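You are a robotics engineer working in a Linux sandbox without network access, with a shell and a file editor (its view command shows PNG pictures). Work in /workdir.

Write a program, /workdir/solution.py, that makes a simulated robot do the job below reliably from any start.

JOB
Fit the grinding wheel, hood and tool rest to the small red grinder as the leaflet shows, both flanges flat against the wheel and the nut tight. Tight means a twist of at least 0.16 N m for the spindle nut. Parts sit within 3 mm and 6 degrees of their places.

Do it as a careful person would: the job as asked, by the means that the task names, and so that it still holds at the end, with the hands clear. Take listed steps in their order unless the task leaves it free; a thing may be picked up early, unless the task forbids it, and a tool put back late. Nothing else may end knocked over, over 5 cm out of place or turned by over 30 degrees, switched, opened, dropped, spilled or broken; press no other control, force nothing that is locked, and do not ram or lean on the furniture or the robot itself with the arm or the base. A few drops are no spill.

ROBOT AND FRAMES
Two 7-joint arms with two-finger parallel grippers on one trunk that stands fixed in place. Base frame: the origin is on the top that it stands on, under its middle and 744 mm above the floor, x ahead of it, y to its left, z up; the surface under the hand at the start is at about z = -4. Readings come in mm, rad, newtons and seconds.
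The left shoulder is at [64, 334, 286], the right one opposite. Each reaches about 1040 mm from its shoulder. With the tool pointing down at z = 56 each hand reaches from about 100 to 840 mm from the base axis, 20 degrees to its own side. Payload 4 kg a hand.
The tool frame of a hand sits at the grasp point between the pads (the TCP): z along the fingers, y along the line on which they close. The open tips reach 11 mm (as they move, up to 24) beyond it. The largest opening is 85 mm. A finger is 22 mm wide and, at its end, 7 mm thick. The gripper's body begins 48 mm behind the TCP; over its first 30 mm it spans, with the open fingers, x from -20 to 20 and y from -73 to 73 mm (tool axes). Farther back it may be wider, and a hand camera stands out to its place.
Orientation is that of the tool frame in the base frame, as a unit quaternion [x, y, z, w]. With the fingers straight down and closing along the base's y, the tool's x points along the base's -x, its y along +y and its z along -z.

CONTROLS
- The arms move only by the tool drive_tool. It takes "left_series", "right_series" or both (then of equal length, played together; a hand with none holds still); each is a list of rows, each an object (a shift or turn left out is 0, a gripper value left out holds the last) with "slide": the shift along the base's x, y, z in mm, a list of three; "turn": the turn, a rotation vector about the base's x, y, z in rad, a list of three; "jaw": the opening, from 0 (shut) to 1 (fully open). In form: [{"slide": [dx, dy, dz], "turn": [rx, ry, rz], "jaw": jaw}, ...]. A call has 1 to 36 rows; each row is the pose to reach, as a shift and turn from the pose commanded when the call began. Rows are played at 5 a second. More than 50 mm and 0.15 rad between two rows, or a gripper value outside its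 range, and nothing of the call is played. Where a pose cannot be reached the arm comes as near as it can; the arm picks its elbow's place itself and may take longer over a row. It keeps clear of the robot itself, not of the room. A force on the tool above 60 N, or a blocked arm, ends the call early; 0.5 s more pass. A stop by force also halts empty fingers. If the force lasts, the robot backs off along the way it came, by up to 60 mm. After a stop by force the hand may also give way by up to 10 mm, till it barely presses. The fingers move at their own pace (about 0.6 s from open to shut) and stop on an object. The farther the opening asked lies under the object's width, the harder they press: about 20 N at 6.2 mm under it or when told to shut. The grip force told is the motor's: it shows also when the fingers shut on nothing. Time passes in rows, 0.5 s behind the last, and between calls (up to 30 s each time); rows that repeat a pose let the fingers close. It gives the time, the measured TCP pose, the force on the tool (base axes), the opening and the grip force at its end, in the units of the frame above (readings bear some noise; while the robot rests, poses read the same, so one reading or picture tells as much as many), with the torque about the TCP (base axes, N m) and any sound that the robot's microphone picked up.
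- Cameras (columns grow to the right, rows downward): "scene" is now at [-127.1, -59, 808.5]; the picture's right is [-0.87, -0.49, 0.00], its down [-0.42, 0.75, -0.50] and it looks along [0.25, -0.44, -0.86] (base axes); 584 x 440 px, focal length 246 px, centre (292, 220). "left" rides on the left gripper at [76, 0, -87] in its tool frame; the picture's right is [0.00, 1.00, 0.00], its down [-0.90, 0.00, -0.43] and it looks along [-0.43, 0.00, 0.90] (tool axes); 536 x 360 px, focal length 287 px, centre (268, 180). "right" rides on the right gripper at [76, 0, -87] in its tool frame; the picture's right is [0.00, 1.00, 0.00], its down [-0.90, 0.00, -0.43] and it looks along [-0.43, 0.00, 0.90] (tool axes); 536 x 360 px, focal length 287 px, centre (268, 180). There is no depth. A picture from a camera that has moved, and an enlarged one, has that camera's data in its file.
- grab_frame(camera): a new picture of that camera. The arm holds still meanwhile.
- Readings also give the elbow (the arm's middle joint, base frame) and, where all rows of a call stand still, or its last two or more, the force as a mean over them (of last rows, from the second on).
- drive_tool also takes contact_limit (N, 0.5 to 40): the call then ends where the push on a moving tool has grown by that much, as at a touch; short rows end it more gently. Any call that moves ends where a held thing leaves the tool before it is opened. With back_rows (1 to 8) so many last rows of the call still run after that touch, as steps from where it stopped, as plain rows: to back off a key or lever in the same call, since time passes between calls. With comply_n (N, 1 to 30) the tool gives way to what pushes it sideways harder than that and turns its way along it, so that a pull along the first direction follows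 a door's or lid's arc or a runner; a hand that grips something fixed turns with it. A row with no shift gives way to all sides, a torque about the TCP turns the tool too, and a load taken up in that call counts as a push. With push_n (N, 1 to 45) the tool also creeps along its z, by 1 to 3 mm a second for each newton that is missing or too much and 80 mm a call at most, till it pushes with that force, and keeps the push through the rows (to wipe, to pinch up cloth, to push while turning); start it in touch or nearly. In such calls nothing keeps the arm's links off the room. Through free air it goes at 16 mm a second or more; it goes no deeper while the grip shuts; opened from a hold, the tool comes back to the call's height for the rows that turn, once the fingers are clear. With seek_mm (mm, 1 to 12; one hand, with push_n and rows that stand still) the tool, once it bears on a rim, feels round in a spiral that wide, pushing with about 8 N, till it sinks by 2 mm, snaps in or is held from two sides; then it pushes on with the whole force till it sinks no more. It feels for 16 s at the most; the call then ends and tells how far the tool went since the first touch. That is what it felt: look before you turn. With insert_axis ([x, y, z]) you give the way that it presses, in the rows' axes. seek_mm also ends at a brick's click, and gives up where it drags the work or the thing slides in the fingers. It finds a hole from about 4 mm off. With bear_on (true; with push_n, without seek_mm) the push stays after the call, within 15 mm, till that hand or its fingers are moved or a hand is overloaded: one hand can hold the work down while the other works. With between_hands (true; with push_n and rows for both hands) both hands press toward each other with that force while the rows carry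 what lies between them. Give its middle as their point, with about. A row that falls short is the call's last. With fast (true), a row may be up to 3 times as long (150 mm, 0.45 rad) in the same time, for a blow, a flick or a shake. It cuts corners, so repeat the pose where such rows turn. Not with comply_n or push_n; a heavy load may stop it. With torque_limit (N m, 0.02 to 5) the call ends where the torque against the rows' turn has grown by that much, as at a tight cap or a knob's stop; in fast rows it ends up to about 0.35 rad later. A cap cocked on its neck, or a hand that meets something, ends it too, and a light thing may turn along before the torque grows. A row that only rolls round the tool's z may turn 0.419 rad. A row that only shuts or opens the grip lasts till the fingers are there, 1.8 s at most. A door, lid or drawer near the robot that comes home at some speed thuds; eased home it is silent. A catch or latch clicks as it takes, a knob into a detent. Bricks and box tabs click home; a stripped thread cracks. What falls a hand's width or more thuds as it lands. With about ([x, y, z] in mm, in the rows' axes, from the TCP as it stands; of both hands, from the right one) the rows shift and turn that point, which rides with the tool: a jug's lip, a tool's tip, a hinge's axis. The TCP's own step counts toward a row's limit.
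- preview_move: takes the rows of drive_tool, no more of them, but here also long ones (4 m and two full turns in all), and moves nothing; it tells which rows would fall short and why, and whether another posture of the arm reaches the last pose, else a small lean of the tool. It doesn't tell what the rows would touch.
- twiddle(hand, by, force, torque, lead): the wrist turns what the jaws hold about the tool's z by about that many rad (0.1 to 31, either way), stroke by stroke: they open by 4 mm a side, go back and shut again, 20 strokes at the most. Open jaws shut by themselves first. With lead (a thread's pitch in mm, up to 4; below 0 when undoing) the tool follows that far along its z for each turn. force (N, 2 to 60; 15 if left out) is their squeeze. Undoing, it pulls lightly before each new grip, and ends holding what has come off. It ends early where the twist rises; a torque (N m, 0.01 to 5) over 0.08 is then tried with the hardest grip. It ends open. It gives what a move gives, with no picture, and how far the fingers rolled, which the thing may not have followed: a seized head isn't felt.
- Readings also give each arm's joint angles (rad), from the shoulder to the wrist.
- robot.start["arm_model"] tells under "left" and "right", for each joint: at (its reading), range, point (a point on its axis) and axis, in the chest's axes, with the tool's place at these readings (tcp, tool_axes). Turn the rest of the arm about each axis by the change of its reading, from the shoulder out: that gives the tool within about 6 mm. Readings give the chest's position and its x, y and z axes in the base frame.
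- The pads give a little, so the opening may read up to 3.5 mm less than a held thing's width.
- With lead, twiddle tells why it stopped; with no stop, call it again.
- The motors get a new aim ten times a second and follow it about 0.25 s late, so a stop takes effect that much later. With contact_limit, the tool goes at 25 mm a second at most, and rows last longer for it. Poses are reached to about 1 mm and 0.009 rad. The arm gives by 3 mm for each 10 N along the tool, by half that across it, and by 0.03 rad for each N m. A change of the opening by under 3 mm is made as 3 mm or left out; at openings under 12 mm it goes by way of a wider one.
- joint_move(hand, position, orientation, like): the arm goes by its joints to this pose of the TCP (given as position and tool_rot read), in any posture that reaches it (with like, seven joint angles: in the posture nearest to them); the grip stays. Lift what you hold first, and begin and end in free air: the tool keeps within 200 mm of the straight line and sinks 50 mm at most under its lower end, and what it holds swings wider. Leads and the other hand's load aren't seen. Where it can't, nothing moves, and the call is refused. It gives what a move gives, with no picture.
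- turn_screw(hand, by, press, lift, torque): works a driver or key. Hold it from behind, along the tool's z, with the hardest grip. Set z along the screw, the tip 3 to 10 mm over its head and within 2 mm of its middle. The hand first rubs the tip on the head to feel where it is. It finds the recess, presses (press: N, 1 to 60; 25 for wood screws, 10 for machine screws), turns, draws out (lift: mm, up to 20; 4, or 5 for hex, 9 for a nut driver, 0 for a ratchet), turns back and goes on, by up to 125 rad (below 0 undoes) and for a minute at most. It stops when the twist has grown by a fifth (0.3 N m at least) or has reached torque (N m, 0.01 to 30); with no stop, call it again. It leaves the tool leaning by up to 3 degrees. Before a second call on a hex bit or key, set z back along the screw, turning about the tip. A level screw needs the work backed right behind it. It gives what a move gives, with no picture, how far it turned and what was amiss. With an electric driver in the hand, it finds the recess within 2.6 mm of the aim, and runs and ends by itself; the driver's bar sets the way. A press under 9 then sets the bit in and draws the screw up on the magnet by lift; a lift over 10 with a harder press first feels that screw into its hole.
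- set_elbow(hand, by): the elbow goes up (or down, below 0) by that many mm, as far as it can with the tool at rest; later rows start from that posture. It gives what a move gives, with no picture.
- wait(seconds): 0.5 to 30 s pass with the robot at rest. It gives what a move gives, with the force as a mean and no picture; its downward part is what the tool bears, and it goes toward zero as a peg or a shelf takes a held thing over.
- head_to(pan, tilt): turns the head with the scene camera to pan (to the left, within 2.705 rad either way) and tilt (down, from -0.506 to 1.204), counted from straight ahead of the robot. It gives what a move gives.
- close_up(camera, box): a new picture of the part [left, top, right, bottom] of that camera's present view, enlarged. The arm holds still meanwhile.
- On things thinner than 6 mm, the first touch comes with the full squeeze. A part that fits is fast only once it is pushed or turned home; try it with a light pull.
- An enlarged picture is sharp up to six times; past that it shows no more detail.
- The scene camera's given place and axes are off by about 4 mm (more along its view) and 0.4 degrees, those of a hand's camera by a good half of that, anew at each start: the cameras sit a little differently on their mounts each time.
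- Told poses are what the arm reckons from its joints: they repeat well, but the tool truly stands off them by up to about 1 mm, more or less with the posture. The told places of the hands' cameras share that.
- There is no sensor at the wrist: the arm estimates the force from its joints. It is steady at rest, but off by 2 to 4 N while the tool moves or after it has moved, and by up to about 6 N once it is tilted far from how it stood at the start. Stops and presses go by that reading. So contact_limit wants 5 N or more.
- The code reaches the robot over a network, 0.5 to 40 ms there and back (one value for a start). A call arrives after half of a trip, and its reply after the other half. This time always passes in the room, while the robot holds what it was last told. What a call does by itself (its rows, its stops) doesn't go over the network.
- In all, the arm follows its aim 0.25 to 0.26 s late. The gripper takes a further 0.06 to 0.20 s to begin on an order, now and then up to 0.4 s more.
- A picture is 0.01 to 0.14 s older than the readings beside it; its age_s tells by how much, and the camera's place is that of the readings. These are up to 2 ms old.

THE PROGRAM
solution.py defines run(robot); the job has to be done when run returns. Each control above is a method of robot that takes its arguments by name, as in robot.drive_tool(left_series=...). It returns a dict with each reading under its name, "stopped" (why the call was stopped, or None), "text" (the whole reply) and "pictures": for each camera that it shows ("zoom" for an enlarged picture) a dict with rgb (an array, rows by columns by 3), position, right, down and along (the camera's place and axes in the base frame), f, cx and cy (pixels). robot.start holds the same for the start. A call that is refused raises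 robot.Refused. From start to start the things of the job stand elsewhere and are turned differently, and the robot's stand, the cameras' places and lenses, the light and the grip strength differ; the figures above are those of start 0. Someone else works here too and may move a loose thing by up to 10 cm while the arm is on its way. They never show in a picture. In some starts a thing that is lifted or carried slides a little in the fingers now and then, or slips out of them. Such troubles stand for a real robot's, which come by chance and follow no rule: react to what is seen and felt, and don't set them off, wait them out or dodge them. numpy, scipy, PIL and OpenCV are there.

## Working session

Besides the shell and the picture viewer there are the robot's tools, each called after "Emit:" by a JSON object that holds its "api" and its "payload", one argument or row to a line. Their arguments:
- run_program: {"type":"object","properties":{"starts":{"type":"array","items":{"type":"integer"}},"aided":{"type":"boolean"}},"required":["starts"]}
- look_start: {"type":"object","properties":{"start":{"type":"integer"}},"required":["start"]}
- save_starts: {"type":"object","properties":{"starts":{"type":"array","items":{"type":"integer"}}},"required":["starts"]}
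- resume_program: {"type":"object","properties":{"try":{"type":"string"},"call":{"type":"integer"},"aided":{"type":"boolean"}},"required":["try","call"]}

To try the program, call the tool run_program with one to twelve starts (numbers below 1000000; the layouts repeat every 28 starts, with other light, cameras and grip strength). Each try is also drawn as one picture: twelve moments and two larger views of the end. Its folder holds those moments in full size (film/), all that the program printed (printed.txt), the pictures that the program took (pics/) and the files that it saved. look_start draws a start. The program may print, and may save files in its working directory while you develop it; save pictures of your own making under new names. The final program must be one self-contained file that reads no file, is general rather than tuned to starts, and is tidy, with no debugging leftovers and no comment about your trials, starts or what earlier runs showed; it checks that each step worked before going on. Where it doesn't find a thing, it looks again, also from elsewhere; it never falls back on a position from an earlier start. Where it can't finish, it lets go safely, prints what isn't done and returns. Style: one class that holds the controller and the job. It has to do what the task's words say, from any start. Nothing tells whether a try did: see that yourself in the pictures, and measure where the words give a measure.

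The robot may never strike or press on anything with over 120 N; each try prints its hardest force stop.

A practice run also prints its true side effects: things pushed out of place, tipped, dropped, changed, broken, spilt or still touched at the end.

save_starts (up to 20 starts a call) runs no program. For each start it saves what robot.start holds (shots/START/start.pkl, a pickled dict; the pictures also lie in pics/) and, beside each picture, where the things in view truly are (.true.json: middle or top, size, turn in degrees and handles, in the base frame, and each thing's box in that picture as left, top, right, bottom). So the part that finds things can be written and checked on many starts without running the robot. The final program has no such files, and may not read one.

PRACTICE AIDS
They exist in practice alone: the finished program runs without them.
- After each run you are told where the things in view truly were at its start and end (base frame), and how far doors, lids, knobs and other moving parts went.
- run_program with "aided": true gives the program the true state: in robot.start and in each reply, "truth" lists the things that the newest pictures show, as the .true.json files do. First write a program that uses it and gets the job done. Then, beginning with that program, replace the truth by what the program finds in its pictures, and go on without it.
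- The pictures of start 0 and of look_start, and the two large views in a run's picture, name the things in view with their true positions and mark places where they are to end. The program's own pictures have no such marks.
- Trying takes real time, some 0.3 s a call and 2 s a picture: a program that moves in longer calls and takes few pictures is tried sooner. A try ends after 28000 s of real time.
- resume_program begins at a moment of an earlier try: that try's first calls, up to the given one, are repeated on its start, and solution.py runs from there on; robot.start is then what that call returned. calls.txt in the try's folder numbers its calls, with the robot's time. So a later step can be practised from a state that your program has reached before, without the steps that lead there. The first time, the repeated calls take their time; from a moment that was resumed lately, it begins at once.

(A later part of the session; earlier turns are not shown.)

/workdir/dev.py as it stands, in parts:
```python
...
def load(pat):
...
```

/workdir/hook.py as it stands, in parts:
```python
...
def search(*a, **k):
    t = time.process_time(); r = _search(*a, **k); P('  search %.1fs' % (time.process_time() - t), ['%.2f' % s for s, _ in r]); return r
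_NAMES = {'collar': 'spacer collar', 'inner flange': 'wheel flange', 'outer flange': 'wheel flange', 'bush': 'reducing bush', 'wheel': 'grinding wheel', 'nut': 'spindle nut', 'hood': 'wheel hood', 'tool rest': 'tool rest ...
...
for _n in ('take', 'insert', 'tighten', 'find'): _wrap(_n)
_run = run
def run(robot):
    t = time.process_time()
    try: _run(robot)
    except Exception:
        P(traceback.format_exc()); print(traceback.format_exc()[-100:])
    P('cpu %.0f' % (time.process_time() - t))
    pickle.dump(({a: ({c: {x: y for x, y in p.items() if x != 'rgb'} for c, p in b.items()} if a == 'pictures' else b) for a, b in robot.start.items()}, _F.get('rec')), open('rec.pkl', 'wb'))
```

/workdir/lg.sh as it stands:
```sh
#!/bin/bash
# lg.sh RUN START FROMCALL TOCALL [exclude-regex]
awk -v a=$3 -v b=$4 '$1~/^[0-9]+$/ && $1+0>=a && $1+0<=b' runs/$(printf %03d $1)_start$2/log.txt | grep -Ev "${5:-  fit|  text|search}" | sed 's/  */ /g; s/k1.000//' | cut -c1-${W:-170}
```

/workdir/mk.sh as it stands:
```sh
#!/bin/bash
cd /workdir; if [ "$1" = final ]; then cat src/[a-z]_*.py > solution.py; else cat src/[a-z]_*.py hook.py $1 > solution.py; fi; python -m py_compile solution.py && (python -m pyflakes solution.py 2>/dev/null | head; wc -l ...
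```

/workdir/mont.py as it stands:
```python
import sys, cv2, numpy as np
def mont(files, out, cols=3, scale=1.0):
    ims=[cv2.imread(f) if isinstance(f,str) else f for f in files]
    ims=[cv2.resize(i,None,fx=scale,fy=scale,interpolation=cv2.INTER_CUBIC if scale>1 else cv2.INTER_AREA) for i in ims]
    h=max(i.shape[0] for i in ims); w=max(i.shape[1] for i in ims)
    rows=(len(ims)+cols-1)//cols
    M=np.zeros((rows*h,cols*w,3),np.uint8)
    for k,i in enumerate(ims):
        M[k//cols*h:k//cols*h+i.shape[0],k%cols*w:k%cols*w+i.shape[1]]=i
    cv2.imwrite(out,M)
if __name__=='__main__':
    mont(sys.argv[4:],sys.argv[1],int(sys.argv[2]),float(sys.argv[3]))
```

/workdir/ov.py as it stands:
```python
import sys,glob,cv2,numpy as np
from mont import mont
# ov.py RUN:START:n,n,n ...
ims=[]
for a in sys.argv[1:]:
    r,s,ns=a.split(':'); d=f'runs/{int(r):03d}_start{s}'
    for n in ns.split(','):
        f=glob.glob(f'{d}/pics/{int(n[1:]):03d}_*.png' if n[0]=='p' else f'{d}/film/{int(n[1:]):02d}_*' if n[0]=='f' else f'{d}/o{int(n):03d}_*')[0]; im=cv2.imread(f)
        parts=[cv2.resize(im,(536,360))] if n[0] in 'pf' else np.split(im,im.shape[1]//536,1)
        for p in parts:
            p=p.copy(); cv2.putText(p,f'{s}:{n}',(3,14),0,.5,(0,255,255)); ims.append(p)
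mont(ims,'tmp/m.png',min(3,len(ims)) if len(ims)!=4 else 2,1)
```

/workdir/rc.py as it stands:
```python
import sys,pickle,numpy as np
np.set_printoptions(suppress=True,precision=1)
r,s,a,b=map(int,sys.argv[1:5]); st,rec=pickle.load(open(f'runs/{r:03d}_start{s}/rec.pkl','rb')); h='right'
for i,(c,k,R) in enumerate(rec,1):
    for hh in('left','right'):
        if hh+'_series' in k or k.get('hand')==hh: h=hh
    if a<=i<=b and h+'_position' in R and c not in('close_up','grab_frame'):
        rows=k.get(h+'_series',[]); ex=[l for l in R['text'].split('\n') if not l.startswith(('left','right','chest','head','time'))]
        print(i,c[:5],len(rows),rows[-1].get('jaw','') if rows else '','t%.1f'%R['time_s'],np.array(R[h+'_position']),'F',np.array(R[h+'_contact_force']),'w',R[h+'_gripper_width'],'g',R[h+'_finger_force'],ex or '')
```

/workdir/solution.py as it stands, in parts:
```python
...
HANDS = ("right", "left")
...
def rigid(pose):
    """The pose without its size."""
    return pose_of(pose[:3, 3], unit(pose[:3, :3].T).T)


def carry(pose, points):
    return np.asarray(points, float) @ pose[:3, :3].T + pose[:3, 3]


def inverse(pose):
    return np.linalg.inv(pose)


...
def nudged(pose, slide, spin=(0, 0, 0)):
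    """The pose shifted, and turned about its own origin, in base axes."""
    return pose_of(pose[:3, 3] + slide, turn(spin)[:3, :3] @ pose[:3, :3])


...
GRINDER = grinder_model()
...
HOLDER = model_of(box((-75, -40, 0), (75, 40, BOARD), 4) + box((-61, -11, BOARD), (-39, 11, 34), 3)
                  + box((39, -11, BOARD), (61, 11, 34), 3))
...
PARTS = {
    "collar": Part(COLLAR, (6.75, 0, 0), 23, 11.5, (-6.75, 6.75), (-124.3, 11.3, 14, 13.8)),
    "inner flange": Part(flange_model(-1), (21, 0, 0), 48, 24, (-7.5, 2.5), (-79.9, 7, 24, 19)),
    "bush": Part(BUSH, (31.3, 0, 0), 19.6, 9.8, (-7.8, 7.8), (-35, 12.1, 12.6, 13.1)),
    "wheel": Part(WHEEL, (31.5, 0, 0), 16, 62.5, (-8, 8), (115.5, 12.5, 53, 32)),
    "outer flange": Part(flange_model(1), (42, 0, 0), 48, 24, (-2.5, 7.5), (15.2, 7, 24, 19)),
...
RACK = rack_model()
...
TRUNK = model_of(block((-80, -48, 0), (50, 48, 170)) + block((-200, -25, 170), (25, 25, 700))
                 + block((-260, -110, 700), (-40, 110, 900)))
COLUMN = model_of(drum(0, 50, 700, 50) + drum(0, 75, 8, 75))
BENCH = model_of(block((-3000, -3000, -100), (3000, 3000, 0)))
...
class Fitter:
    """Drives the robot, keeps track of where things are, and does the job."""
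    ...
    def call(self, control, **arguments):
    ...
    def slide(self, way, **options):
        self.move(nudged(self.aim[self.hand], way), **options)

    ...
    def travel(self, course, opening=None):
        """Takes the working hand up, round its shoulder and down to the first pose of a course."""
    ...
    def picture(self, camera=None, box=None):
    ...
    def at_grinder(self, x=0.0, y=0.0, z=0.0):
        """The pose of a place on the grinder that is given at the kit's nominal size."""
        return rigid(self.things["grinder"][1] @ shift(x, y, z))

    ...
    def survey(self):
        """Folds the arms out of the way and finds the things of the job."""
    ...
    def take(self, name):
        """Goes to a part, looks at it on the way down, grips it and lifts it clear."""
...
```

```bash
cd /workdir && W=140 ./lg.sh 21 6 128 168 "  fit|  text|travel"; W=140 ./lg.sh 21 9 176 204 "  fit|  text|travel"; W=140 ./lg.sh 21 9 246 275 "  fit|  text|travel"
```

```text
 131 166 held bush [-5.7 -0.1 21.1] ERR [ 0.1 -0.9 1.6] true [285.0, -668.0, 85.0] yaw 3.0 tilt 90 G [ 281.4 -586.1 85.5] y-87.7 t0.0 k0.920
 132 167 push 99 lag [-0.3 0.6 0.4] F [ 0.9 0.2 -0.8] w 18.0
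 133 169 push 37.3 lag [0.4 0.3 0.4] F [ 0.4 -0.3 -0.8] w 18.0
 134 170 push 33.3 lag [-0.4 -0.3 0.3] F [ 0.1 -0.1 -0.1] w 18.0
 135 175 push -3.0 lag [ 2.6 -0.2 0. ] F [ 4.3 -0.8 -0.8] w 18.0
 140 179 sight bush [ 282.7 -614.7 85.5] y-88.0 t0.0 k0.920 ERR [ 0.7 -1.7 1.5] true [282.0, -613.0, 84.0] yaw 2.0 tilt 90
 140 179 OFF bush 0.2 0.004 [-0.1 0.2 0. ]
 140 179 PLAN wheel right cost 0.00 grasp [ 0. 0. 51.7] [ 0. -1. 0.] pick tilt 0.00 roll 0.0
 144 183 sight wheel [ 156. -920.5 60.2] y-71.1 t0.0 k0.928 ERR [ 0. -0.5 1.2] true [156.0, -920.0, 59.0] yaw 19.0 tilt 90
 146 185 sight wheel [ 156. -920.7 60.2] y-70.8 t0.0 k0.934 ERR [-0. -0.7 1.2] true [156.0, -920.0, 59.0] yaw 19.0 tilt 90
 155 196 held wheel [-0.8 0.9 56.7] ERR [ 1.3 -0.2 0.5] true [284.0, -668.0, 80.0] yaw 2.0 tilt 90 G [ 281.7 -585.4 85.5] y-87.7 t0.0 k0.920
 156 198 push 99 lag [-0.6 0.1 0.1] F [-0.1 -0.5 -3.9] w 14.7
 157 200 push 37.3 lag [-0.2 0.2 0.3] F [ 1. 0.5 -4.1] w 14.7
 158 201 push 33.3 lag [-0.2 -0.3 0. ] F [ 1.3 -0.8 -4.2] w 14.7
 159 204 push 11.4 lag [ 0.3 0.2 -0.6] F [ 4. -0.4 -4.6] w 14.7
 160 205 push 7.4 lag [ 2.6 0.2 -0.6] F [ 7.6 -0. -6.5] w 14.7
 161 207 push 7.4 lag [-0.1 -0.2 -0.2] F [-0.1 -1.2 -3. ] w 14.7
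 163 207 held wheel [-0.9 0.9 56.6] ERR [2. 0.4 0.4] true [283.0, -669.0, 85.0] yaw 2.0 tilt 88 G [ 281.6 -585.4 85.5] y-87.7 t0.0 k0.920
 164 208 push 7.4 lag [-0.5 -0.3 -0.2] F [ 0.9 -1.1 -3.3] w 14.7
 165 210 push 37.3 lag [-0.1 0.1 -0.4] F [ 0.5 -0.9 -2.5] w 14.7
 166 211 push 33.3 lag [-0.8 -0.2 -0.5] F [ 1.7 0.6 -4.8] w 14.7
 167 214 push 11.4 lag [-0.6 0.5 -0.9] F [ 3.3 1.6 -7.8] w 14.7
 168 215 push 7.4 lag [ 1.6 0.4 -0.8] F [ 4.1 2.9 -7.9] w 14.7
 177 210 held outer flange [-10.8 0.2 15.4] ERR [ 0.4 -0.6 0. ] true [243.0, 77.0, 89.0] yaw -41.0 tilt 90 G [296.9 139.7 88.6] y-130.3 t0.0
 178 211 push 99 lag [-0.1 -0.2 0.5] F [ 0.7 -1.3 -1. ] w 45.1
 179 212 push 23.2 lag [-0.3 0.2 -0. ] F [ 1.3 -1. 0.2] w 45.1
 180 213 push 19.2 lag [ 0.4 -0.2 0.1] F [ 1.2 -0.5 -0.4] w 45.1
 181 216 push -3.0 lag [3. 0.1 0.4] F [ 6.3 -1.4 0.1] w 45.1
 186 220 sight outer flange [270.7 108.1 88.9] y-130.5 t0.1 k0.944 ERR [ 1.1 -0.7 -0.1] true [268.0, 107.0, 89.0] yaw -41.0 tilt 90
 186 220 OFF outer flange 1.6 0.005 [1.5 0.4 0.4]
 186 220 PLAN nut left cost 0.12 grasp [ 0. 0. 15.8] [1. 0. 0.] pick tilt 0.00 roll 0.15
 190 225 sight nut [ 127.6 -155.5 19.7] y-117.4 t0.0 k0.951 ERR [ 0.6 -1.5 -1.3] true [127.0, -154.0, 21.0] yaw -28.0 tilt 90
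 192 226 sight nut [ 127.6 -154.7 19.7] y-117.4 t0.0 k0.954 ERR [ 0.6 -0.7 -1.3] true [127.0, -154.0, 21.0] yaw -28.0 tilt 90
 201 236 held nut [-0. 0.1 16.6] ERR [ 1.3 -0.1 -0.3] true [242.0, 76.0, 89.0] yaw -40.0 tilt 90 G [297.4 139.5 88.6] y-130.2 t0.0 k0.944
 202 238 push 99 lag [-0.2 -0.1 0.2] F [ 0.8 -0.4 0.7] w 31.9
 203 239 push 13.8 lag [ 0.2 -0.1 0. ] F [-0. -0.9 -1.1] w 31.9
 204 240 push 9.8 lag [ 2.7 -0.1 0.1] F [ 5.2 -3.2 -0.9] w 31.9
 246 275 PLAN hood left cost 0.00 grasp [-0. 58.1 41.7] [ 0. 1. -0.] pick tilt 0.04 roll 0
 250 280 sight hood [492.8 502.5 52.7] y-159.0 t2.8 k0.944 ERR [ 1.5 0.4 -0.1] true [499.0, 482.0, 63.0] yaw -159.0 tilt 2
 252 281 sight hood [492.6 502.4 52.8] y-159.0 t3.1 k0.944 ERR [1.3 0.4 0.1] true [499.0, 482.0, 63.0] yaw -159.0 tilt 2
 261 296 held hood [-58.1 -0. 45.8] ERR [ 1.5 -0.8 -1.9] true [294.0, 103.0, 133.0] yaw -130.0 tilt 1 G [296.5 139.1 88.6] y-130.2 t0.0 k0.9
 262 298 push 99 lag [-0.3 -0.3 0.6] F [ 0.1 0.3 -0.2] w 30.0
 263 299 push 18.7 lag [-0.3 0.4 7.5] F [-1. -2.9 14.2] w 30.0
 264 301 push 18.7 lag [ 0.4 -0.6 -0. ] F [-0.7 -1.6 -1.1] w 30.0
 266 301 held hood [-58.2 -0.1 44.3] ERR [ 1.1 -0.4 -1.6] true [292.0, 102.0, 136.0] yaw -131.0 tilt 5 G [296.4 139.5 88.6] y-130.4 t0.0 k0.
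 267 302 push 18.7 lag [ 0.5 -0.4 0.6] F [ 0.1 0.5 -0.2] w 30.0
 268 304 push 18.7 lag [0.6 0.4 6.7] F [-0.8 -3.6 15.3] w 30.0
 269 305 push 18.7 lag [0.4 0. 0.9] F [ 0.7 -0.1 -1.2] w 30.0
 271 305 held hood [-59.3 -0.3 42.3] ERR [ 1. -0.6 0.2] true [292.0, 103.0, 135.0] yaw -131.0 tilt 4 G [296.3 139.4 88.6] y-130.4 t0.0 k0.94
 272 306 push 18.7 lag [-0.2 -0.2 0.7] F [ 0.7 -0.4 0.9] w 30.0
 273 308 push 18.7 lag [0.4 0.5 0.9] F [-0.2 -0.2 1.9] w 30.0
 274 309 push 14.7 lag [0.3 0.5 0.5] F [1.6 0.1 1. ] w 30.0
 275 311 push -3.0 lag [0.2 0.1 4.2] F [ 0.1 -2.6 8.3] w 30.0
```

```bash
cd /workdir && grep -E "fit.*(held_hood|held_nut|remeasure)" runs/021_start9/log.txt | awk '$1==201||$1==261' | sed 's/  */ /g' | cut -c1-150; grep -E "fit.*(held_wheel)" runs/021_start6/log.txt | awk '$1==155' | sed 's/  */ /g' | cut -c1-150; grep "held nut" runs/021_start9/log.txt | sed 's/  */ /g' | cut -c1-150;  grep -E "calibrate|measure_grinder_" runs/021_start9/log.txt | head -7| sed 's/  */ /g' | cut -c1-150
```

```text
 201 236 fit 101 measure_held_nut share 0.88 125 [243.2 75.8 89. ] y-130.0 t8.6 k0.954 f653 [ 0.2 0.1 -0.3 -0. -1.5 -1.9 0. ]
 201 236 fit 102 measure_held_nut share 0.88 125 [243.2 75.8 89. ] y-130.0 t8.6 k0.954 f653 [ 0.2 -0.5 -4.3 -0. -1.2 -2. 0. ]
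 201 236 fit 103 measure_held_nut share 0.23 127 [244.5 74.2 76.6] y-132.4 t8.7 k0.954 f653 [ 0.6 -1.3 4.3 0.6 32.7 35.7 -0. ]
 201 236 fit 104 measure_held_nut share 0.22 118 [242.2 72.8 78.8] y-130.0 t10.5 k0.954 f653 [ 3.1 -1.4 -2. -0.9 110. -18.3 0. ]
 201 236 fit 105 measure_held_nut share 0.23 115 [241.2 73.3 78.8] y-130.3 t9.6 k0.954 f653 [ 3.3 -0.9 -6.1 -0.4 79.6 -9.1 0. ]
 201 236 fit 106 measure_held_nut share 0.17 119 [240.8 73.9 72.2] y-132.3 t9.1 k0.954 f653 [ 3.1 0.2 -3.6 0.4 60.7 29.3 0. ]
 201 236 fit 107 measure_held_nut share 0.20 130 [243. 74. 67.6] y-130.4 t12.3 k0.954 f653 [ 1.6 -1.3 -2.8 -2.1 -151.4 27. 0. ]
 201 236 fit 108 remeasure_grinder_ share 0.58 282 [297.4 139.5 88.6] y-130.2 t0.0 k0.944 f653 [ 0.4 -0.2 0. -0. -0. 1.1 0. ]
 261 296 fit 167 measure_held_hood share 0.73 110 [279.2 115.6 120.7] y-129.7 t4.3 k0.944 f383 [ 0.7 0.1 3.2 3.3 71.3 -6.8 -0. ]
 261 296 fit 168 measure_held_hood share 0.74 111 [279.2 115.8 120.3] y-129.8 t4.4 k0.944 f383 [ 0.6 0. -0.5 3.3 73.6 -5.6 0. ]
 261 296 fit 169 measure_held_hood share 0.73 112 [279.2 115.8 120.3] y-129.8 t4.4 k0.944 f383 [ 0.6 -0. -4.5 3.6 73.5 -5.3 0. ]
 261 296 fit 170 measure_held_hood share 0.73 112 [279.2 115.8 120.1] y-129.8 t4.5 k0.944 f383 [ 0.6 -0. -8.3 3.8 74.2 -5.1 0. ]
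 261 296 fit 171 measure_held_hood share 0.57 116 [279.9 114.7 118.5] y-129.5 t0.5 k0.944 f383 [ 1.9 0.4 -10.7 -2.3 4.1 -11. 0. ]
 261 296 fit 172 measure_held_hood share 0.42 121 [282.3 113.4 114.3] y-130.0 t2.9 k0.944 f383 [ 4.5 -0.1 -10.4 -2.8 -54.7 -1.6 0. ]
 261 296 fit 173 measure_held_hood share 0.41 119 [280.3 116.2 102.5] y-130.4 t1.2 k0.944 f383 [ 1.2 -1. -2.7 -18.9 -7.5 5. 0. ]
 261 296 fit 174 remeasure_grinder_ share 0.51 388 [296.5 139.1 88.6] y-130.2 t0.0 k0.944 f383 [-0.9 -0.1 -0. -0. 0. -6.1 -0. ]
 155 196 fit 77 measure_held_wheel share 0.48 95 [ 284.2 -668.3 90. ] y-88.5 t0.8 k0.934 f340 [ 0.1 1. -4.5 -11.7 0.1 11.1 0. ]
 155 196 fit 78 measure_held_wheel share 0.63 98 [ 285.3 -668.2 80.5] y-88.0 t1.0 k0.934 f340 [ -1.1 0.9 1. -16.7 -0.1 1.9 -0. ]
 155 196 fit 79 measure_held_wheel share 0.63 98 [ 285.3 -668.2 80.5] y-88.0 t1.0 k0.934 f340 [ -1.1 0.9 -3. -16.7 -0.1 2. 0. ]
 155 196 fit 80 measure_held_wheel share 0.56 97 [ 285.9 -669.8 73.3] y-89.0 t0.9 k0.934 f340 [-1.5 -0.6 0.2 14.2 0.4 18.8 -0. ]
 155 196 fit 81 measure_held_wheel share 0.57 98 [ 285.9 -669.8 73.2] y-89.0 t0.9 k0.934 f340 [-1.5 -0.6 -3.7 14.5 0.3 18.6 0. ]
 155 196 fit 82 measure_held_wheel share 0.37 96 [ 286.6 -669.3 65.3] y-89.0 t0.5 k0.934 f340 [-2.3 -0.2 0.2 -6.9 0.1 18.6 -0. ]
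 155 196 fit 83 measure_held_wheel share 0.36 100 [ 286.6 -668.8 65.4] y-88.4 t0.7 k0.934 f340 [-2.3 0.3 -3.9 -9.9 -0.5 9.1 0. ]
 201 236 held nut [-0. 0.1 16.6] ERR [ 1.3 -0.1 -0.3] true [242.0, 76.0, 89.0] yaw -40.0 tilt 90 G [297.4 139.5 88.6] y-130.2 t0.0 k0.944
 207 242 held nut [-0.2 0.1 16.5] ERR [ 1.7 -0.7 -0.2] true [242.0, 77.0, 89.0] yaw -41.0 tilt 89 G [297.2 139.5 88.6] y-130.0 t0.0 k0.944
 213 247 held nut [-0.3 -0. 16.4] ERR [ 1.7 -0.5 -0.7] true [242.0, 76.0, 90.0] yaw -41.0 tilt 89 G [297.1 139.2 88.6] y-130.0 t0.0 k0.944
 218 252 held nut [-0.4 0.3 16.3] ERR [ 1.3 -0.2 -0.5] true [242.0, 75.0, 91.0] yaw -40.0 tilt 90 G [297. 139.3 88.6] y-129.9 t0.0 k0.944
 223 256 held nut [-0.6 0.2 16.2] ERR [ 1.7 -0.6 -1.2] true [242.0, 76.0, 88.0] yaw -40.0 tilt 90 G [297.2 139.6 88.6] y-130.0 t0.0 k0.944
 228 260 held nut [-0.4 -0.1 16.3] ERR [ 1.6 0.2 -0.4] true [243.0, 74.0, 89.0] yaw -40.0 tilt 90 G [297. 139.4 88.6] y-130.0 t0.0 k0.944
 234 264 held nut [-0.7 0.1 16.1] ERR [ 1.5 0.2 -0.3] true [240.0, 76.0, 89.0] yaw -41.0 tilt 89 G [297.2 139.6 88.6] y-129.9 t0.0 k0.944
 239 269 held nut [-0.6 -0.2 16.2] ERR [ 1.4 -0.5 -0.6] true [242.0, 75.0, 92.0] yaw -40.0 tilt 90 G [297.4 139.2 88.6] y-129.8 t0.0 k0.944
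 4 2 fit 1 calibrate_ share 0.86 336 [375.6 -5.8 377.3] y180.0 t179.9 k1.000 f286 [-1.1 0.6 1.7 4.2 -4.6 -0.1]
 4 2 fit 2 calibrate_ share 0.86 336 [375.6 -5.8 377.3] y180.0 t179.9 k1.000 f286 [-1.1 0.6 -6.3 4.2 -4.6 -0.2]
 9 12 fit 3 calibrate_ share 0.88 338 [400.1 368.9 337.8] y-179.8 t179.8 k1.000 f286 [-2. -0.9 6.3 0.4 -3.6 -1.8]
 9 12 fit 4 calibrate_ share 0.88 338 [400.1 368.9 337.8] y-179.8 t179.8 k1.000 f286 [-2. -0.9 -1.7 0.3 -3.7 -1.9]
 34 41 fit 25 measure_grinder_ share 0.64 996 [296.6 137.9 94.9] y-130.6 t0.0 k0.922 f692 [-0.9 0.4 -0.1 -0. -0. -2.3 -2.8]
 39 46 fit 26 measure_grinder_ share 0.61 1735 [297.1 138.7 88.5] y-130.5 t0.0 k0.947 f749 [ 0.5 0.7 -6.3 -0. -0. 1. 26.4]
 44 53 fit 27 measure_grinder_ share 0.64 2941 [296.9 138.8 88.6] y-130.5 t0.0 k0.944 f662 [-0.2 0.2 0. -0. 0. 0.9 -3.2]
```

```bash
cd /workdir && for d in runs/021_*; do echo -n "$d: "; awk '/held nut/{f=1;printf "| "} /PLAN hood|sight nut|travel/{f=0} f&&/push/{gsub(/\[/," "); printf "%s>%.1f ", $4, $4+$6}' $d/log.txt | sed 's/99>[0-9.]* //g'; echo; grep -A1 TWISTS $d/log.txt | grep -v "fit\|text" | tr -s ' \n' ' ' | cut -c10-260; echo; grep "OFF nut" $d/log.txt; done; python ov.py 21:9:167,174 21:6:78 21:10:$(ls runs/021_start10 | grep held_hood | head -1 | cut -c2-4),$(ls runs/021_start10 | grep held_hood | sed -n 8p | cut -c2-4)
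```

```text
runs/021_start10: | 14.0>13.4 10.0>12.4 10.0>9.7 | 10.0>9.7 14.0>13.6 10.0>11.6 5.1>10.9 5.1>9.8 
TWISTS [ -6 -4 -3 11 0 -2 0 3 8 -5 0 15 -5 18 15 0 0 1 -12 -1 4 2 -2 -1 12 4 7 6 16 -1 13 0 6 -2 30 20 46] turned 43.6 [ 0.3 -0.9] 

 370   530 OFF nut 0.8 0.009 [0.8 0.2 0.1]
runs/021_start11: | 14.1>13.9 10.1>12.0 5.1>11.6 5.1>10.2 
TWISTS [16 3 55 -1 20 32] turned 6.4 [ 0.3 -0.9] 

runs/021_start2: | 14.4>14.9 10.4>10.9 5.3>10.7 5.3>10.4 
TWISTS [-10 2 -2 6 1 0 -3 7 0 1 4 -9 13 8 5 -2 0 -3 18 -3 0 10 3 16 2 45 4 0 14 9 -1 -4 1 -5 -3 7 6 8 5 -6 8 7 -1 34 61] turned 35.2 [ 0.1 -0.7] 

 399   547 OFF nut 1.6 0.009 [ 1.5 -0.1  0.2]
runs/021_start3: | 14.3>14.6 10.3>11.6 5.3>11.6 5.3>11.8 
TWISTS [ 1 -4 -3 6 0 3 -2 0 3 -3 1 -2 0 7 4 -17 -5 2 1 3 -1 -9 2 6 1 0 2 -1 -3 1 -1 37 36 4 32] turned 40.4 [ 0.6 -0.6] 

 349   522 OFF nut 0.8 0.016 [0.7 0.  0.2]
runs/021_start6: 

runs/021_start7: | 13.9>13.2 9.9>9.4 5.1>9.2 5.1>8.7 
TWISTS [ 0 4 1 0 -2 3 0 -2 5 -2 -3 0 -1 12 1 3 2 -1 0 7 2 -1 -1 0 2 0 61 11 31] turned 34.0 [ 0.3 -0.9] 

 330   474 OFF nut 1.2 0.002 [ 1.2 -0.1  0.1]
runs/021_start8: | 14.1>14.4 10.1>10.0 5.2>8.5 5.2>8.3 
TWISTS [ 4 3 37 26 6 -10 14 10 1 -1 17 18 5 14 -1 0 9 16 3 18 -6 0 9 -5 18 -1 36 47] turned 31.2 [ 0.3 -0.9] 

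 341   506 OFF nut 1.4 0.004 [ 1.4 -0.3  0.1]
runs/021_start9: | 13.8>14.0 9.8>12.5 9.8>9.3 | 9.8>9.8 13.8>14.1 9.8>12.5 9.8>9.7 | 9.8>10.0 13.8>16.1 13.8>14.2 | 13.8>14.2 13.8>16.3 13.8>13.5 | 13.8>14.6 13.8>16.1 13.8>14.0 | 13.8>14.0 13.8>15.5 9.8>12.1 9.8>10.6 | 9.8>10.3 13.8>16.2 13.8>14.5 | 13.8>14.5 13.8>16.2 13.8>14.3 
```

View /workdir/tmp/m.png

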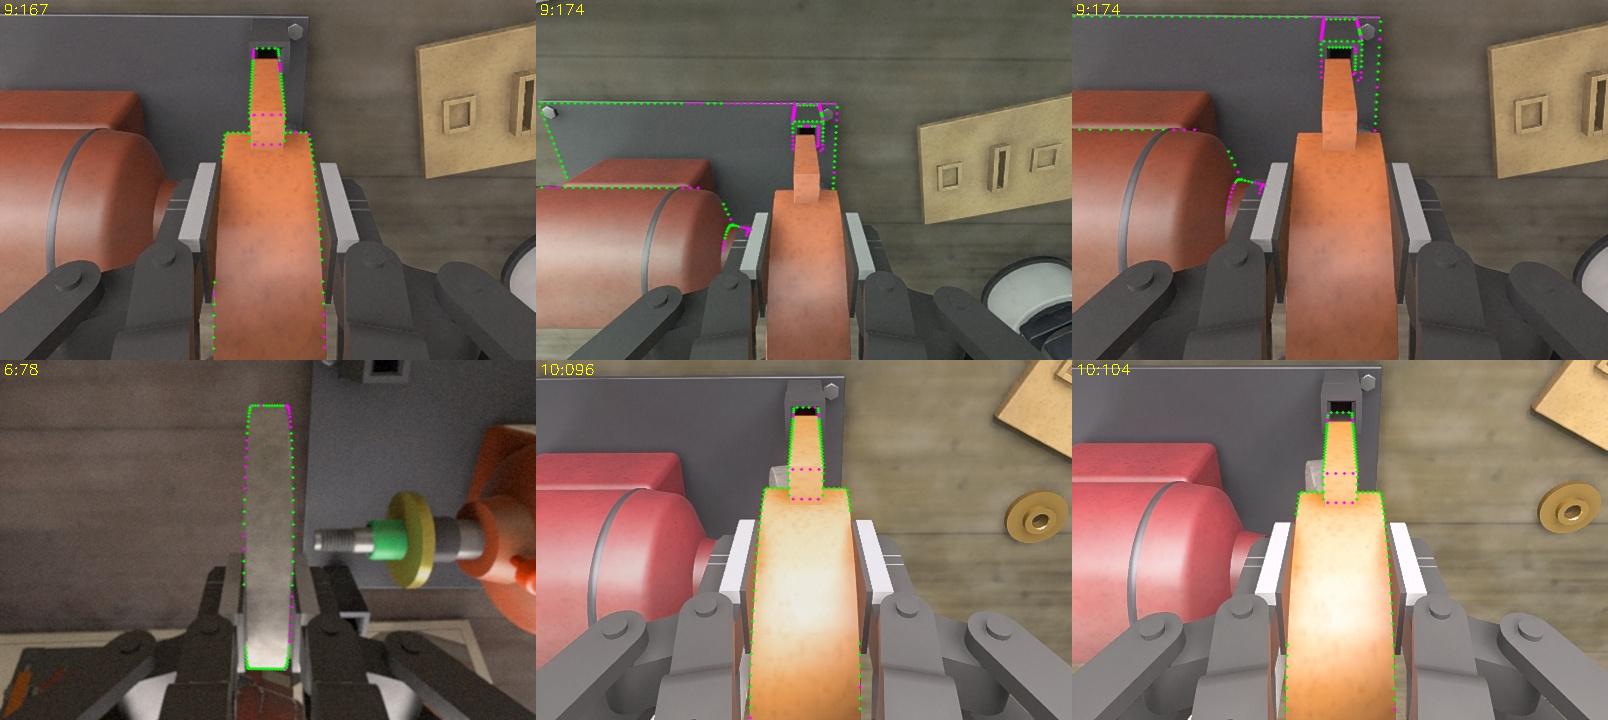

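```bash
cd /workdir && cat > tw.py <<'E'
import pickle,numpy as np,sys,re
from scipy.spatial.transform import Rotation as Ro
np.set_printoptions(suppress=True,precision=2,linewidth=200)
for s in (8,11,10,7,2,3):
    st,rec=pickle.load(open(f'runs/021_start{s}/rec.pkl','rb'))
    g=[l for l in open(f'runs/021_start{s}/log.txt') if 'held nut' in l][-1]; m=re.search(r'G \[(.*?)\] y(\S+)',g); G=np.array(m[1].split(),float); A=Ro.from_euler('z',float(m[2]),degrees=True).as_matrix()
    D=[]
    for i in range(len(rec)-2):
        k=rec[i][1]; h=[x for x in('left','right') if x+'_series' in k]
        if not h: continue
        h=h[0]; r=k[h+'_series']; r2=rec[i+2][1].get(h+'_series',[{}])
        if len(r)==1 and r[0].get('jaw')==0 and len(r2)==1 and r2[0].get('jaw',0)>.3:
            a,b,c=rec[i][2],rec[i+1][2],rec[i+2][2]; d=lambda n:(np.array(b[h+'_'+n])-c[h+'_'+n])@A
            rot=(Ro.from_quat(b[h+'_tool_rot'])*Ro.from_quat(c[h+'_tool_rot']).inv()).as_rotvec()@A*1000
            lev=(np.array(b[h+'_position'])-G)@A/1000
            nut=[t for t in b.get('truth',[]) if t['name']=='spindle nut']
            D.append([*d('contact_force'),*d('torque'),(d('torque')+np.cross(lev,d('contact_force')))[0],*d('position'),rot[0],((nut[0]['centre']-G)@A)[0] if nut else 0])
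    D=np.array(D); print(s,len(D))
    if s==8: print(D[[0,1,2,3,4,5,6,7,10,11,-4,-3,-2,-1]])
    F=D[:-5] if len(D)>10 else D; M=np.c_[F[:,:3],np.ones(len(F))]; co=np.linalg.lstsq(M,F[:,6],rcond=None)[0]; print(' coef',co*100,'res',np.std(F[:,6]-M@co),'raw',np.std(F[:,6]))
E
python tw.py
```

```text
8 28
[[ 1.77  2.67 -0.3   0.08  0.27 -0.19  0.05  0.16  1.52 -0.6   3.24 61.48]
 [ 1.81  3.28 -0.4   0.08 -0.06  0.15  0.04  0.68  2.47  0.1   9.05 60.49]
 [ 1.81  2.17 -0.1   0.4   0.01 -0.07  0.38  0.75  1.67 -0.4   0.   60.49]
 [ 1.95  1.78 -0.5   0.29 -0.11  0.02  0.26  1.01  1.   -0.3   0.   60.49]
 [ 2.22  1.01  0.6   0.08  0.23  0.1   0.07  0.9   1.19  1.    0.   60.49]
 [ 1.59  3.46 -0.5  -0.07  0.05  0.05 -0.1   1.36  1.63 -0.9   1.27 59.49]
 [ 3.03  1.98 -0.2   0.17  0.35 -0.18  0.15  1.05  1.7  -0.3   0.   59.49]
 [ 1.96  2.69 -1.1   0.14 -0.03  0.1   0.1   0.65  1.67 -0.2   3.96 59.49]
 [ 1.19  3.52  0.6   0.2  -0.18 -0.02  0.18  0.35  1.64 -1.1   0.   58.49]
 [-2.88  2.95  0.9   0.2   0.03  0.18  0.19 -0.26  1.78 -0.7   0.75 58.49]
 [ 2.51  2.24  1.4   0.19  0.17 -0.21  0.19  0.63  1.87 -0.3   0.01 53.52]
 [ 2.89  3.58  0.    0.02  0.   -0.07 -0.01  0.    0.    0.    1.27 53.52]
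 [ 0.66  2.67  0.4   0.38 -0.15 -0.2   0.37  0.99  1.29 -0.9  10.12 53.52]
 [ 1.96  2.79  0.2   0.51 -0.11 -0.08  0.47  0.53  0.75 -0.5   8.76 53.52]]
 coef [-0.07 -3.08  2.66 17.26] res 0.10327554316934846 raw 0.1077711508667865
11 6
 coef [-2.18  0.32  9.32 19.57] res 0.09258142434302617 raw 0.19223656755772198
10 37
 coef [ 1.85 -1.26  4.61 -1.96] res 0.0588590834585263 raw 0.07483701236520826
7 29
 coef [-0.39  0.29 -0.76  0.15] res 0.03665072378101999 raw 0.03711796857532769
2 45
 coef [-0.57  0.63  5.15  5.78] res 0.08188472208241955 raw 0.09461915158060959
3 35
 coef [  1.76  -3.69   0.27 -17.71] res 0.04379970870644485 raw 0.05060851301150036
```

```bash
cd /workdir && grep -h "note tool rest" runs/02[01]_*/log.txt | sed 's/  */ /g' | cut -c1-140; grep -h "PLAN outer" runs/021_*/log.txt| sed 's/  */ /g'; grep -h "note leaflet" runs/021_*/log.txt | sed 's/  */ /g' | cut -c8-140; grep -h "fit.*spot_toolrest" runs/021_start{3,10}/log.txt | sed 's/  */ /g' | cut -c1-100
```

```text
 60 61 note tool rest [ 337.8 -300.9 46.7] y-164.6 t0.0 k0.965 ERR [-2.2 4.1 -0.5] true [340.0, -305.0, 24.0] yaw 15.0 tilt 0
 59 63 note tool rest [ 365.9 -174.7 40.9] y88.7 t0.0 k0.945 ERR [ 0.9 0.3 -7.9] true [365.0, -175.0, 26.0] yaw 89.0 tilt 0
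 58 63 note tool rest [256.6 74.6 47. ] y18.8 t0.0 k0.976 ERR [ 1.6 -1.4 -3.5] true [255.0, 76.0, 27.0] yaw 19.0 tilt 0
 58 60 note tool rest [ 308.6 -408.8 50. ] y-10.2 t0.0 k0.970 ERR [ 0.6 1.2 -5.4] true [308.0, -410.0, 32.0] yaw -10.0 tilt 0
 66 72 note tool rest [312.7 496. 49.2] y-51.2 t0.0 k1.023 ERR [ 2.7 -1. -5.5] true [310.0, 497.0, 30.0] yaw -51.0 tilt 0
 58 57 note tool rest [ 225.4 -300.2 34.8] y90.6 t0.0 k0.965 ERR [ -1.6 -1.2 -13.4] true [227.0, -299.0, 25.0] yaw -89.0 tilt 0
 53 62 note tool rest [186.5 -96.4 52.3] y-150.4 t0.0 k0.955 ERR [-1.5 0.6 -6.7] true [188.0, -97.0, 36.0] yaw -151.0 tilt 0
 54 67 note tool rest [324.8 397.6 43.5] y-29.4 t0.0 k0.959 ERR [-1.2 0.6 0.4] true [326.0, 397.0, 20.0] yaw -29.0 tilt 0
 54 67 note tool rest [256.4 74.8 47. ] y18.7 t0.0 k0.976 ERR [ 1.4 -1.2 -3.5] true [255.0, 76.0, 27.0] yaw 19.0 tilt 0
 58 70 note tool rest [ 307.5 -411. 48.5] y-10.2 t0.0 k0.974 ERR [-0.5 -1. -6.9] true [308.0, -410.0, 32.0] yaw -10.0 tilt 0
 61 69 note tool rest [ 336.9 -313.8 35.6] y-164.2 t0.0 k0.920 ERR [ 2.9 -0.8 -5.6] true [334.0, -313.0, 19.0] yaw -164.0 tilt 0
 55 64 note tool rest [240.8 381.6 47.7] y-166.7 t0.0 k0.949 ERR [-1.2 0.6 -3.2] true [242.0, 381.0, 28.0] yaw -167.0 tilt 0
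 58 69 note tool rest [282.7 301.6 46.8] y145.9 t0.0 k0.960 ERR [ 0.7 -2.4 -6.3] true [282.0, 304.0, 30.0] yaw 147.0 tilt 0
 58 63 note tool rest [568.4 298.5 41.2] y112.6 t0.0 k0.944 ERR [ 2.4 0.5 -4.5] true [566.0, 298.0, 23.0] yaw 112.0 tilt 0
 169 203 PLAN outer flange right cost 0.84 grasp [11.7 0. 13.2] [ 1. 0. -0.2] pick tilt 0.00 roll -0.15
 164 205 PLAN outer flange right cost 1.42 grasp [13.6 0. 13. ] [ 1. 0. -0.2] pick tilt 0.00 roll 0.0
 163 216 PLAN outer flange right cost 1.68 grasp [14.1 0. 15.4] [ 1. 0. -0.2] pick tilt 0.00 roll 0.0
 211 260 PLAN outer flange right cost 0.00 grasp [ 0. 0. 13.7] [1. 0. 0.] pick tilt 0.00 roll 0.0
 159 196 PLAN outer flange left cost 1.44 grasp [13.7 0. 13.2] [ 1. 0. -0.2] pick tilt 0.00 roll 0.0
 168 227 PLAN outer flange right cost 2.59 grasp [14.1 0. 15.5] [ 1. 0. -0.2] pick tilt 0.30 roll -0.15
 162 193 PLAN outer flange left cost 1.22 grasp [13.7 0. 13.3] [ 1. 0. -0.2] pick tilt 0.00 roll 0.0
note leaflet 4 [ 512.6 -389.9 -4. ] y-94.9 t0.0 k0.945 
note leaflet 5 [595.4 399.9 -2.7] y-93.5 t0.0 k0.946 
note leaflet 4 [533.1 81.2 -6.4] y-92.4 t0.0 k1.039 ERR [-5.9 -1.8 2.2] true [539.0, 83.0, 129.0] yaw -93.0 tilt 0
note leaflet 5 [617.2 861. -5.5] y-94.0 t0.0 k1.020 ERR [ 78.2 778. 0.6] true [539.0, 83.0, 129.0] yaw -93.0 tilt 0
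note leaflet 4 [ 523.8 -124.5 -4. ] y-54.8 t0.0 k0.973 ERR [11.8 7.5 -1.1] true [512.0, -132.0, 126.0] yaw -55.0 tilt 0
note leaflet 4 [555.4 202.4 -2.5] y-91.3 t0.0 k1.055 ERR [-11.6 -4.6 2.4] true [567.0, 207.0, 135.0] yaw -91.0 tilt 0
note leaflet 5 [ 493.8 -721.9 -5.8] y-75.6 t0.0 k1.047 ERR [ -73.2 -928.9 -2.1] true [567.0, 207.0, 135.0] yaw -91.0 tilt 0
note leaflet 4 [546.8 257.7 -4. ] y-88.1 t0.0 k0.982 ERR [-4.2 15.7 4.2] true [551.0, 242.0, 122.0] yaw -88.0 tilt 0
note leaflet 5 [ 518.1 -673. -6. ] y-85.3 t0.0 k0.982 ERR [ 8.1 17. 2.1] true [510.0, -690.0, 122.0] yaw -85.0 tilt 0
note leaflet 4 [513.3 65.9 -3.8] y-86.9 t0.0 k1.006 ERR [-4.7 -0.1 -4.5] true [518.0, 66.0, 134.0] yaw -87.0 tilt 0
note leaflet 4 [601.1 831.5 -2.8] y-95.4 t0.0 k0.947 ERR [ 81.1 810.5 1.7] true [520.0, 21.0, 121.0] yaw -87.0 tilt 0
note leaflet 5 [524.6 30. -4.6] y-87.1 t0.0 k0.976 ERR [4.6 9. 3.7] true [520.0, 21.0, 121.0] yaw -87.0 tilt 0
note leaflet 4 [550.6 19.2 -4.9] y-122.0 t0.0 k0.930 ERR [ 3.6 -3.8 0.2] true [547.0, 23.0, 118.0] yaw -122.0 tilt 0
 53 70 fit 28 spot_toolrest share 0.70 165 [ 307.5 -411.1 43.4] y-10.2 t0.0 k0.974 f286 [-0.4 -1.2 -
 54 70 fit 29 spot_toolrest share 0.74 168 [ 307.5 -411. 48.5] y-10.2 t0.0 k0.974 f1433 [-0.1 0.2 5.
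 54 70 fit 30 spot_toolrest share 0.51 205 [ 306.5 -407. 49.8] y164.8 t0.0 k0.974 f286 [ -1.4 -0. -0
 55 70 fit 31 spot_toolrest share 0.33 205 [ 308.1 -407.2 49.2] y167.7 t0.0 k0.974 f1423 [ 1.6 -0.3 
 55 70 fit 32 spot_toolrest share 0.38 160 [ 298.6 -409.7 44.8] y-99.4 t0.0 k0.974 f286 [-0.3 6.2 -5
 56 70 fit 33 spot_toolrest share 0.23 156 [ 299.6 -411.7 46.8] y-97.5 t0.0 k0.974 f1423 [ 1. -2. 2.
 56 70 fit 34 spot_toolrest share 0.29 179 [ 315.4 -418.9 50.3] y87.2 t0.0 k0.974 f286 [ -1.5 0.1 -0
 57 70 fit 35 spot_toolrest share 0.23 185 [ 316.5 -421.3 49.7] y88.2 t0.0 k0.974 f1433 [ 1.1 -2.4 -
 57 70 fit 36 spot_toolrest share 0.36 191 [ 275.6 -308.1 50.3] y57.0 t0.0 k0.974 f286 [ 0.7 -0.2 -0
 58 70 fit 37 spot_toolrest share 0.26 191 [ 275. -307.7 54.3] y56.6 t0.0 k0.974 f1433 [-0.6 0.4 4. 
 48 62 fit 20 spot_toolrest share 0.62 191 [184.4 -97.7 45.9] y-150.5 t0.0 k0.955 f286 [-1.4 -1.3 -7
 49 62 fit 21 spot_toolrest share 0.63 191 [186.5 -96.4 52.3] y-150.4 t0.0 k0.955 f1423 [ 2.1 1.2 6.
 49 62 fit 22 spot_toolrest share 0.54 216 [185. -97.3 52. ] y30.5 t0.0 k0.955 f286 [-0.8 2. -1.5 0.
 50 62 fit 23 spot_toolrest share 0.57 216 [187. -96.2 56. ] y29.7 t0.0 k0.955 f1423 [ 1.9 1.1 3.9 0
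 50 62 fit 24 spot_toolrest share 0.47 162 [ 301.8 -271.7 60.2] y87.0 t0.0 k0.955 f286 [ -1. 1.6 6.6
 51 62 fit 25 spot_toolrest share 0.21 165 [ 300.8 -264.4 80.5] y85.8 t0.0 k0.955 f1433 [ -1.1 7.3 2
 51 62 fit 26 spot_toolrest share 0.53 215 [ 227.7 -143.7 53.1] y70.0 t0.0 k0.955 f286 [-0.1 0.6 -0.
 52 62 fit 27 spot_toolrest share 0.51 241 [ 226.5 -144. 51.3] y70.9 t0.0 k0.955 f1423 [-1.2 -0.4 -1
 52 62 fit 28 spot_toolrest share 0.37 227 [ 297.3 -211.8 51.8] y176.4 t0.0 k0.955 f286 [ 0.4 1.6 -1
 53 62 fit 29 spot_toolrest share 0.38 227 [ 298.9 -213.1 48.7] y176.2 t0.0 k0.955 f1433 [ 1.7 -1.3 
```

```bash
cd /workdir
python - <<'E'
p='hook.py'; s=open(p).read()
s=s.replace('''_run = run
''','''_MODELS = dict({n: p.model for n, p in PARTS.items()}, G=GRINDER, R=RACK, H=HOLDER, B=BENCH, T=TRUNK, C=COLUMN)
def _save(self, tag):
    d = {k: v for k, v in vars(self).items() if k not in ('robot', 'state')}
    with open('state_%s.pkl' % tag.replace(' ', ''), 'wb') as f:
        p = pickle.Pickler(f); p.persistent_id = lambda o: next((n for n, m in _MODELS.items() if o is m), None); p.dump((len(_F['rec']), d))
def _load(f):
    u = pickle.Unpickler(f); u.persistent_load = _MODELS.get; return u.load()
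_fp0 = Fitter.fit_part
def _fp1(self, name): _save(self, name); return _fp0(self, name)
Fitter.fit_part = _fp1
_run = run
''')
open(p,'w').write(s)
E
cat > rs.py <<'E'
# rs.py RUN START PART EXP.py : solution.py that resumes with the saved state and runs experiment(self)
import sys,base64,pickle,subprocess,io
r,s,part,exp=sys.argv[1:5]; b=open(f'runs/{int(r):03d}_start{s}/state_{part}.pkl','rb').read()
u=pickle.Unpickler(io.BytesIO(b)); u.persistent_load=lambda x:x; n=u.load()[0]
open('tmp/res.py','w').write(open(exp).read()+f'''
import base64, io
def _run(robot):
    self = Fitter.__new__(Fitter); vars(self).update(_load(io.BytesIO(base64.b64decode({base64.b64encode(b)!r})))[1]); self.robot, self.state = robot, robot.start
    robot.start.setdefault('pictures', {{}})
    for h in HANDS: robot.start['pictures'][h] = self.call('grab_frame', camera=h)['pictures'][h]
    experiment(self)
''')
subprocess.run(['./mk.sh','tmp/res.py']); print(f'{int(r):03d}_start{s} call',n)
E
cat > tmp/e1.py <<'E'
def _tr(self, name, near):
    return min([t for t in self.state['truth'] if t['name'] == _NAMES[name]], key=lambda t: np.linalg.norm(t['centre'] - near))
def work(self):
    self.survey(); _save(self, 'collar')
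    for i, (name, v) in enumerate((('collar', 20), ('bush', 40), ('inner flange', 40), ('nut', 70), ('outer flange', 20), ('wheel', 40))):
        self.take(name)
        r = PARTS[name].radius
        goal = self.at_grinder(90 + 22 * i, 150, -99 + r + (25 if name != 'nut' else 50)) @ inverse(rigid(self.held[1]))
        self.travel([goal]); self.picture()
        way = self.at_grinder()[:3, 1] * v / 5
        rows = [{'slide': (way * k).tolist(), 'jaw': 0 if k < 4 else 1} for k in range(1, 9)]
        self.call('drive_tool', **{self.hand + '_series': rows}); self.aim[self.hand] = nudged(self.aim[self.hand], way * 8); self.held = None
        out = []
        for w in (0, .5, 1, 2, 4):
            if w == .5: self.slide(80 * Z)
            elif w: self.call('wait', seconds=w)
            t = _tr(self, name, goal[:3, 3]); out.append((carry(inverse(self.at_grinder(90 + 22 * i, 150, -99)), t['centre']).round().tolist(), t['tilt']))
        print(name, v, out)
Fitter.work = work
E
./mk.sh tmp/e1.py
```

```text
1346 solution.py
```

Emit:
{"api": "run_program", "payload": {
  "starts": [8],
  "aided": true
}}

```text
start 8: the program ran to its end; ended at 268 s after 184 calls; force stops 0; side effects: none; picture: runs/022_start8/film.png
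truly, at the start (base frame, mm): spacer collar middle [278.0, -172.0, 12.0], turned -20.0 degrees; wheel flange middle [264.0, -210.0, 24.0], turned 160.0 degrees; reducing bush middle [248.0, -253.0, 10.0], turned -20.0 degrees; grinding wheel middle [199.0, -390.0, 61.0], turned -20.0 degrees; wheel flange middle [231.0, -301.0, 24.0], turned -20.0 degrees; tool rest middle [282.0, 304.0, 30.0], turned 147.0 degrees; wheel hood middle [256.0, 396.0, 61.0], turned -131.0 degrees; spindle nut middle [217.0, -340.0, 17.0], turned -20.0 degrees; leaflet middle [520.0, 21.0, 121.0], turned -87.0 degrees; wheel rack middle [237.0, -285.0, 7.0], turned -110.0 degrees; peg holder middle [267.0, 317.0, 8.0], turned -131.0 degrees
truly, at the end (base frame, mm): spacer collar middle [373.0, -24.0, -2.0], turned 72.0 degrees; wheel flange middle [385.0, -80.0, -4.0], turned -112.0 degrees; reducing bush middle [326.0, 39.0, -1.0], turned -26.0 degrees; grinding wheel middle [409.0, -252.0, -1.0], turned -117.0 degrees; wheel flange middle [341.0, -171.0, 3.0], turned -69.0 degrees; tool rest middle [282.0, 304.0, 30.0], turned 147.0 degrees; wheel hood middle [256.0, 396.0, 61.0], turned -131.0 degrees; spindle nut middle [413.0, -106.0, 3.0], turned 156.0 degrees; leaflet middle [535.0, 22.0, 121.0], turned -84.0 degrees; wheel rack middle [237.0, -285.0, 7.0], turned -110.0 degrees
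collar 20 [([-42.0, 15.0, 4.0], 0), ([-42.0, 15.0, 4.0], 0), ([-42.0, 15.0, 4.0], 0), ([-42.0, 15.0, 4.0], 0), ([-42.0, 15.0, 4.0], 0)]
bush 40 [([-15.0, 5.0, 7.0], 90), ([-15.0, 5.0, 7.0], 90), ([-15.0, 5.0, 7.0], 90), ([-15.0, 5.0, 7.0], 90), ([-15.0, 5.0, 7.0], 90)]
inner flange 40 [([-30.0, 32.0, 2.0], 180), ([-30.0, 32.0, 2.0], 180), ([-30.0, 32.0, 2.0], 180), ([-30.0, 32.0, 2.0], 180), ([-30.0, 32.0, 2.0], 180)]
nut 70 [([-28.0, 62.0, 9.0], 161), ([-28.0, 62.0, 9.0], 161), ([-28.0, 62.0, 9.0], 161), ([-28.0, 62.0, 9.0], 161), ([-28.0, 62.0, 9.0], 161)]
outer flange 20 [([20.0, -4.0, 9.0], 151), ([20.0, -4.0, 9.0], 151), ([20.0, -4.0, 9.0], 151), ([20.0, -4.0, 9.0], 151), ([20.0, -4.0, 9.0], 151)]
wheel 40 [([76.0, 72.0, 5.0], 0), ([76.0, 72.0, 5.0], 0), ([76.0, 72.0, 5.0], 0), ([76.0, 72.0, 5.0], 0), ([76.0, 72.0, 5.0], 0)]
```

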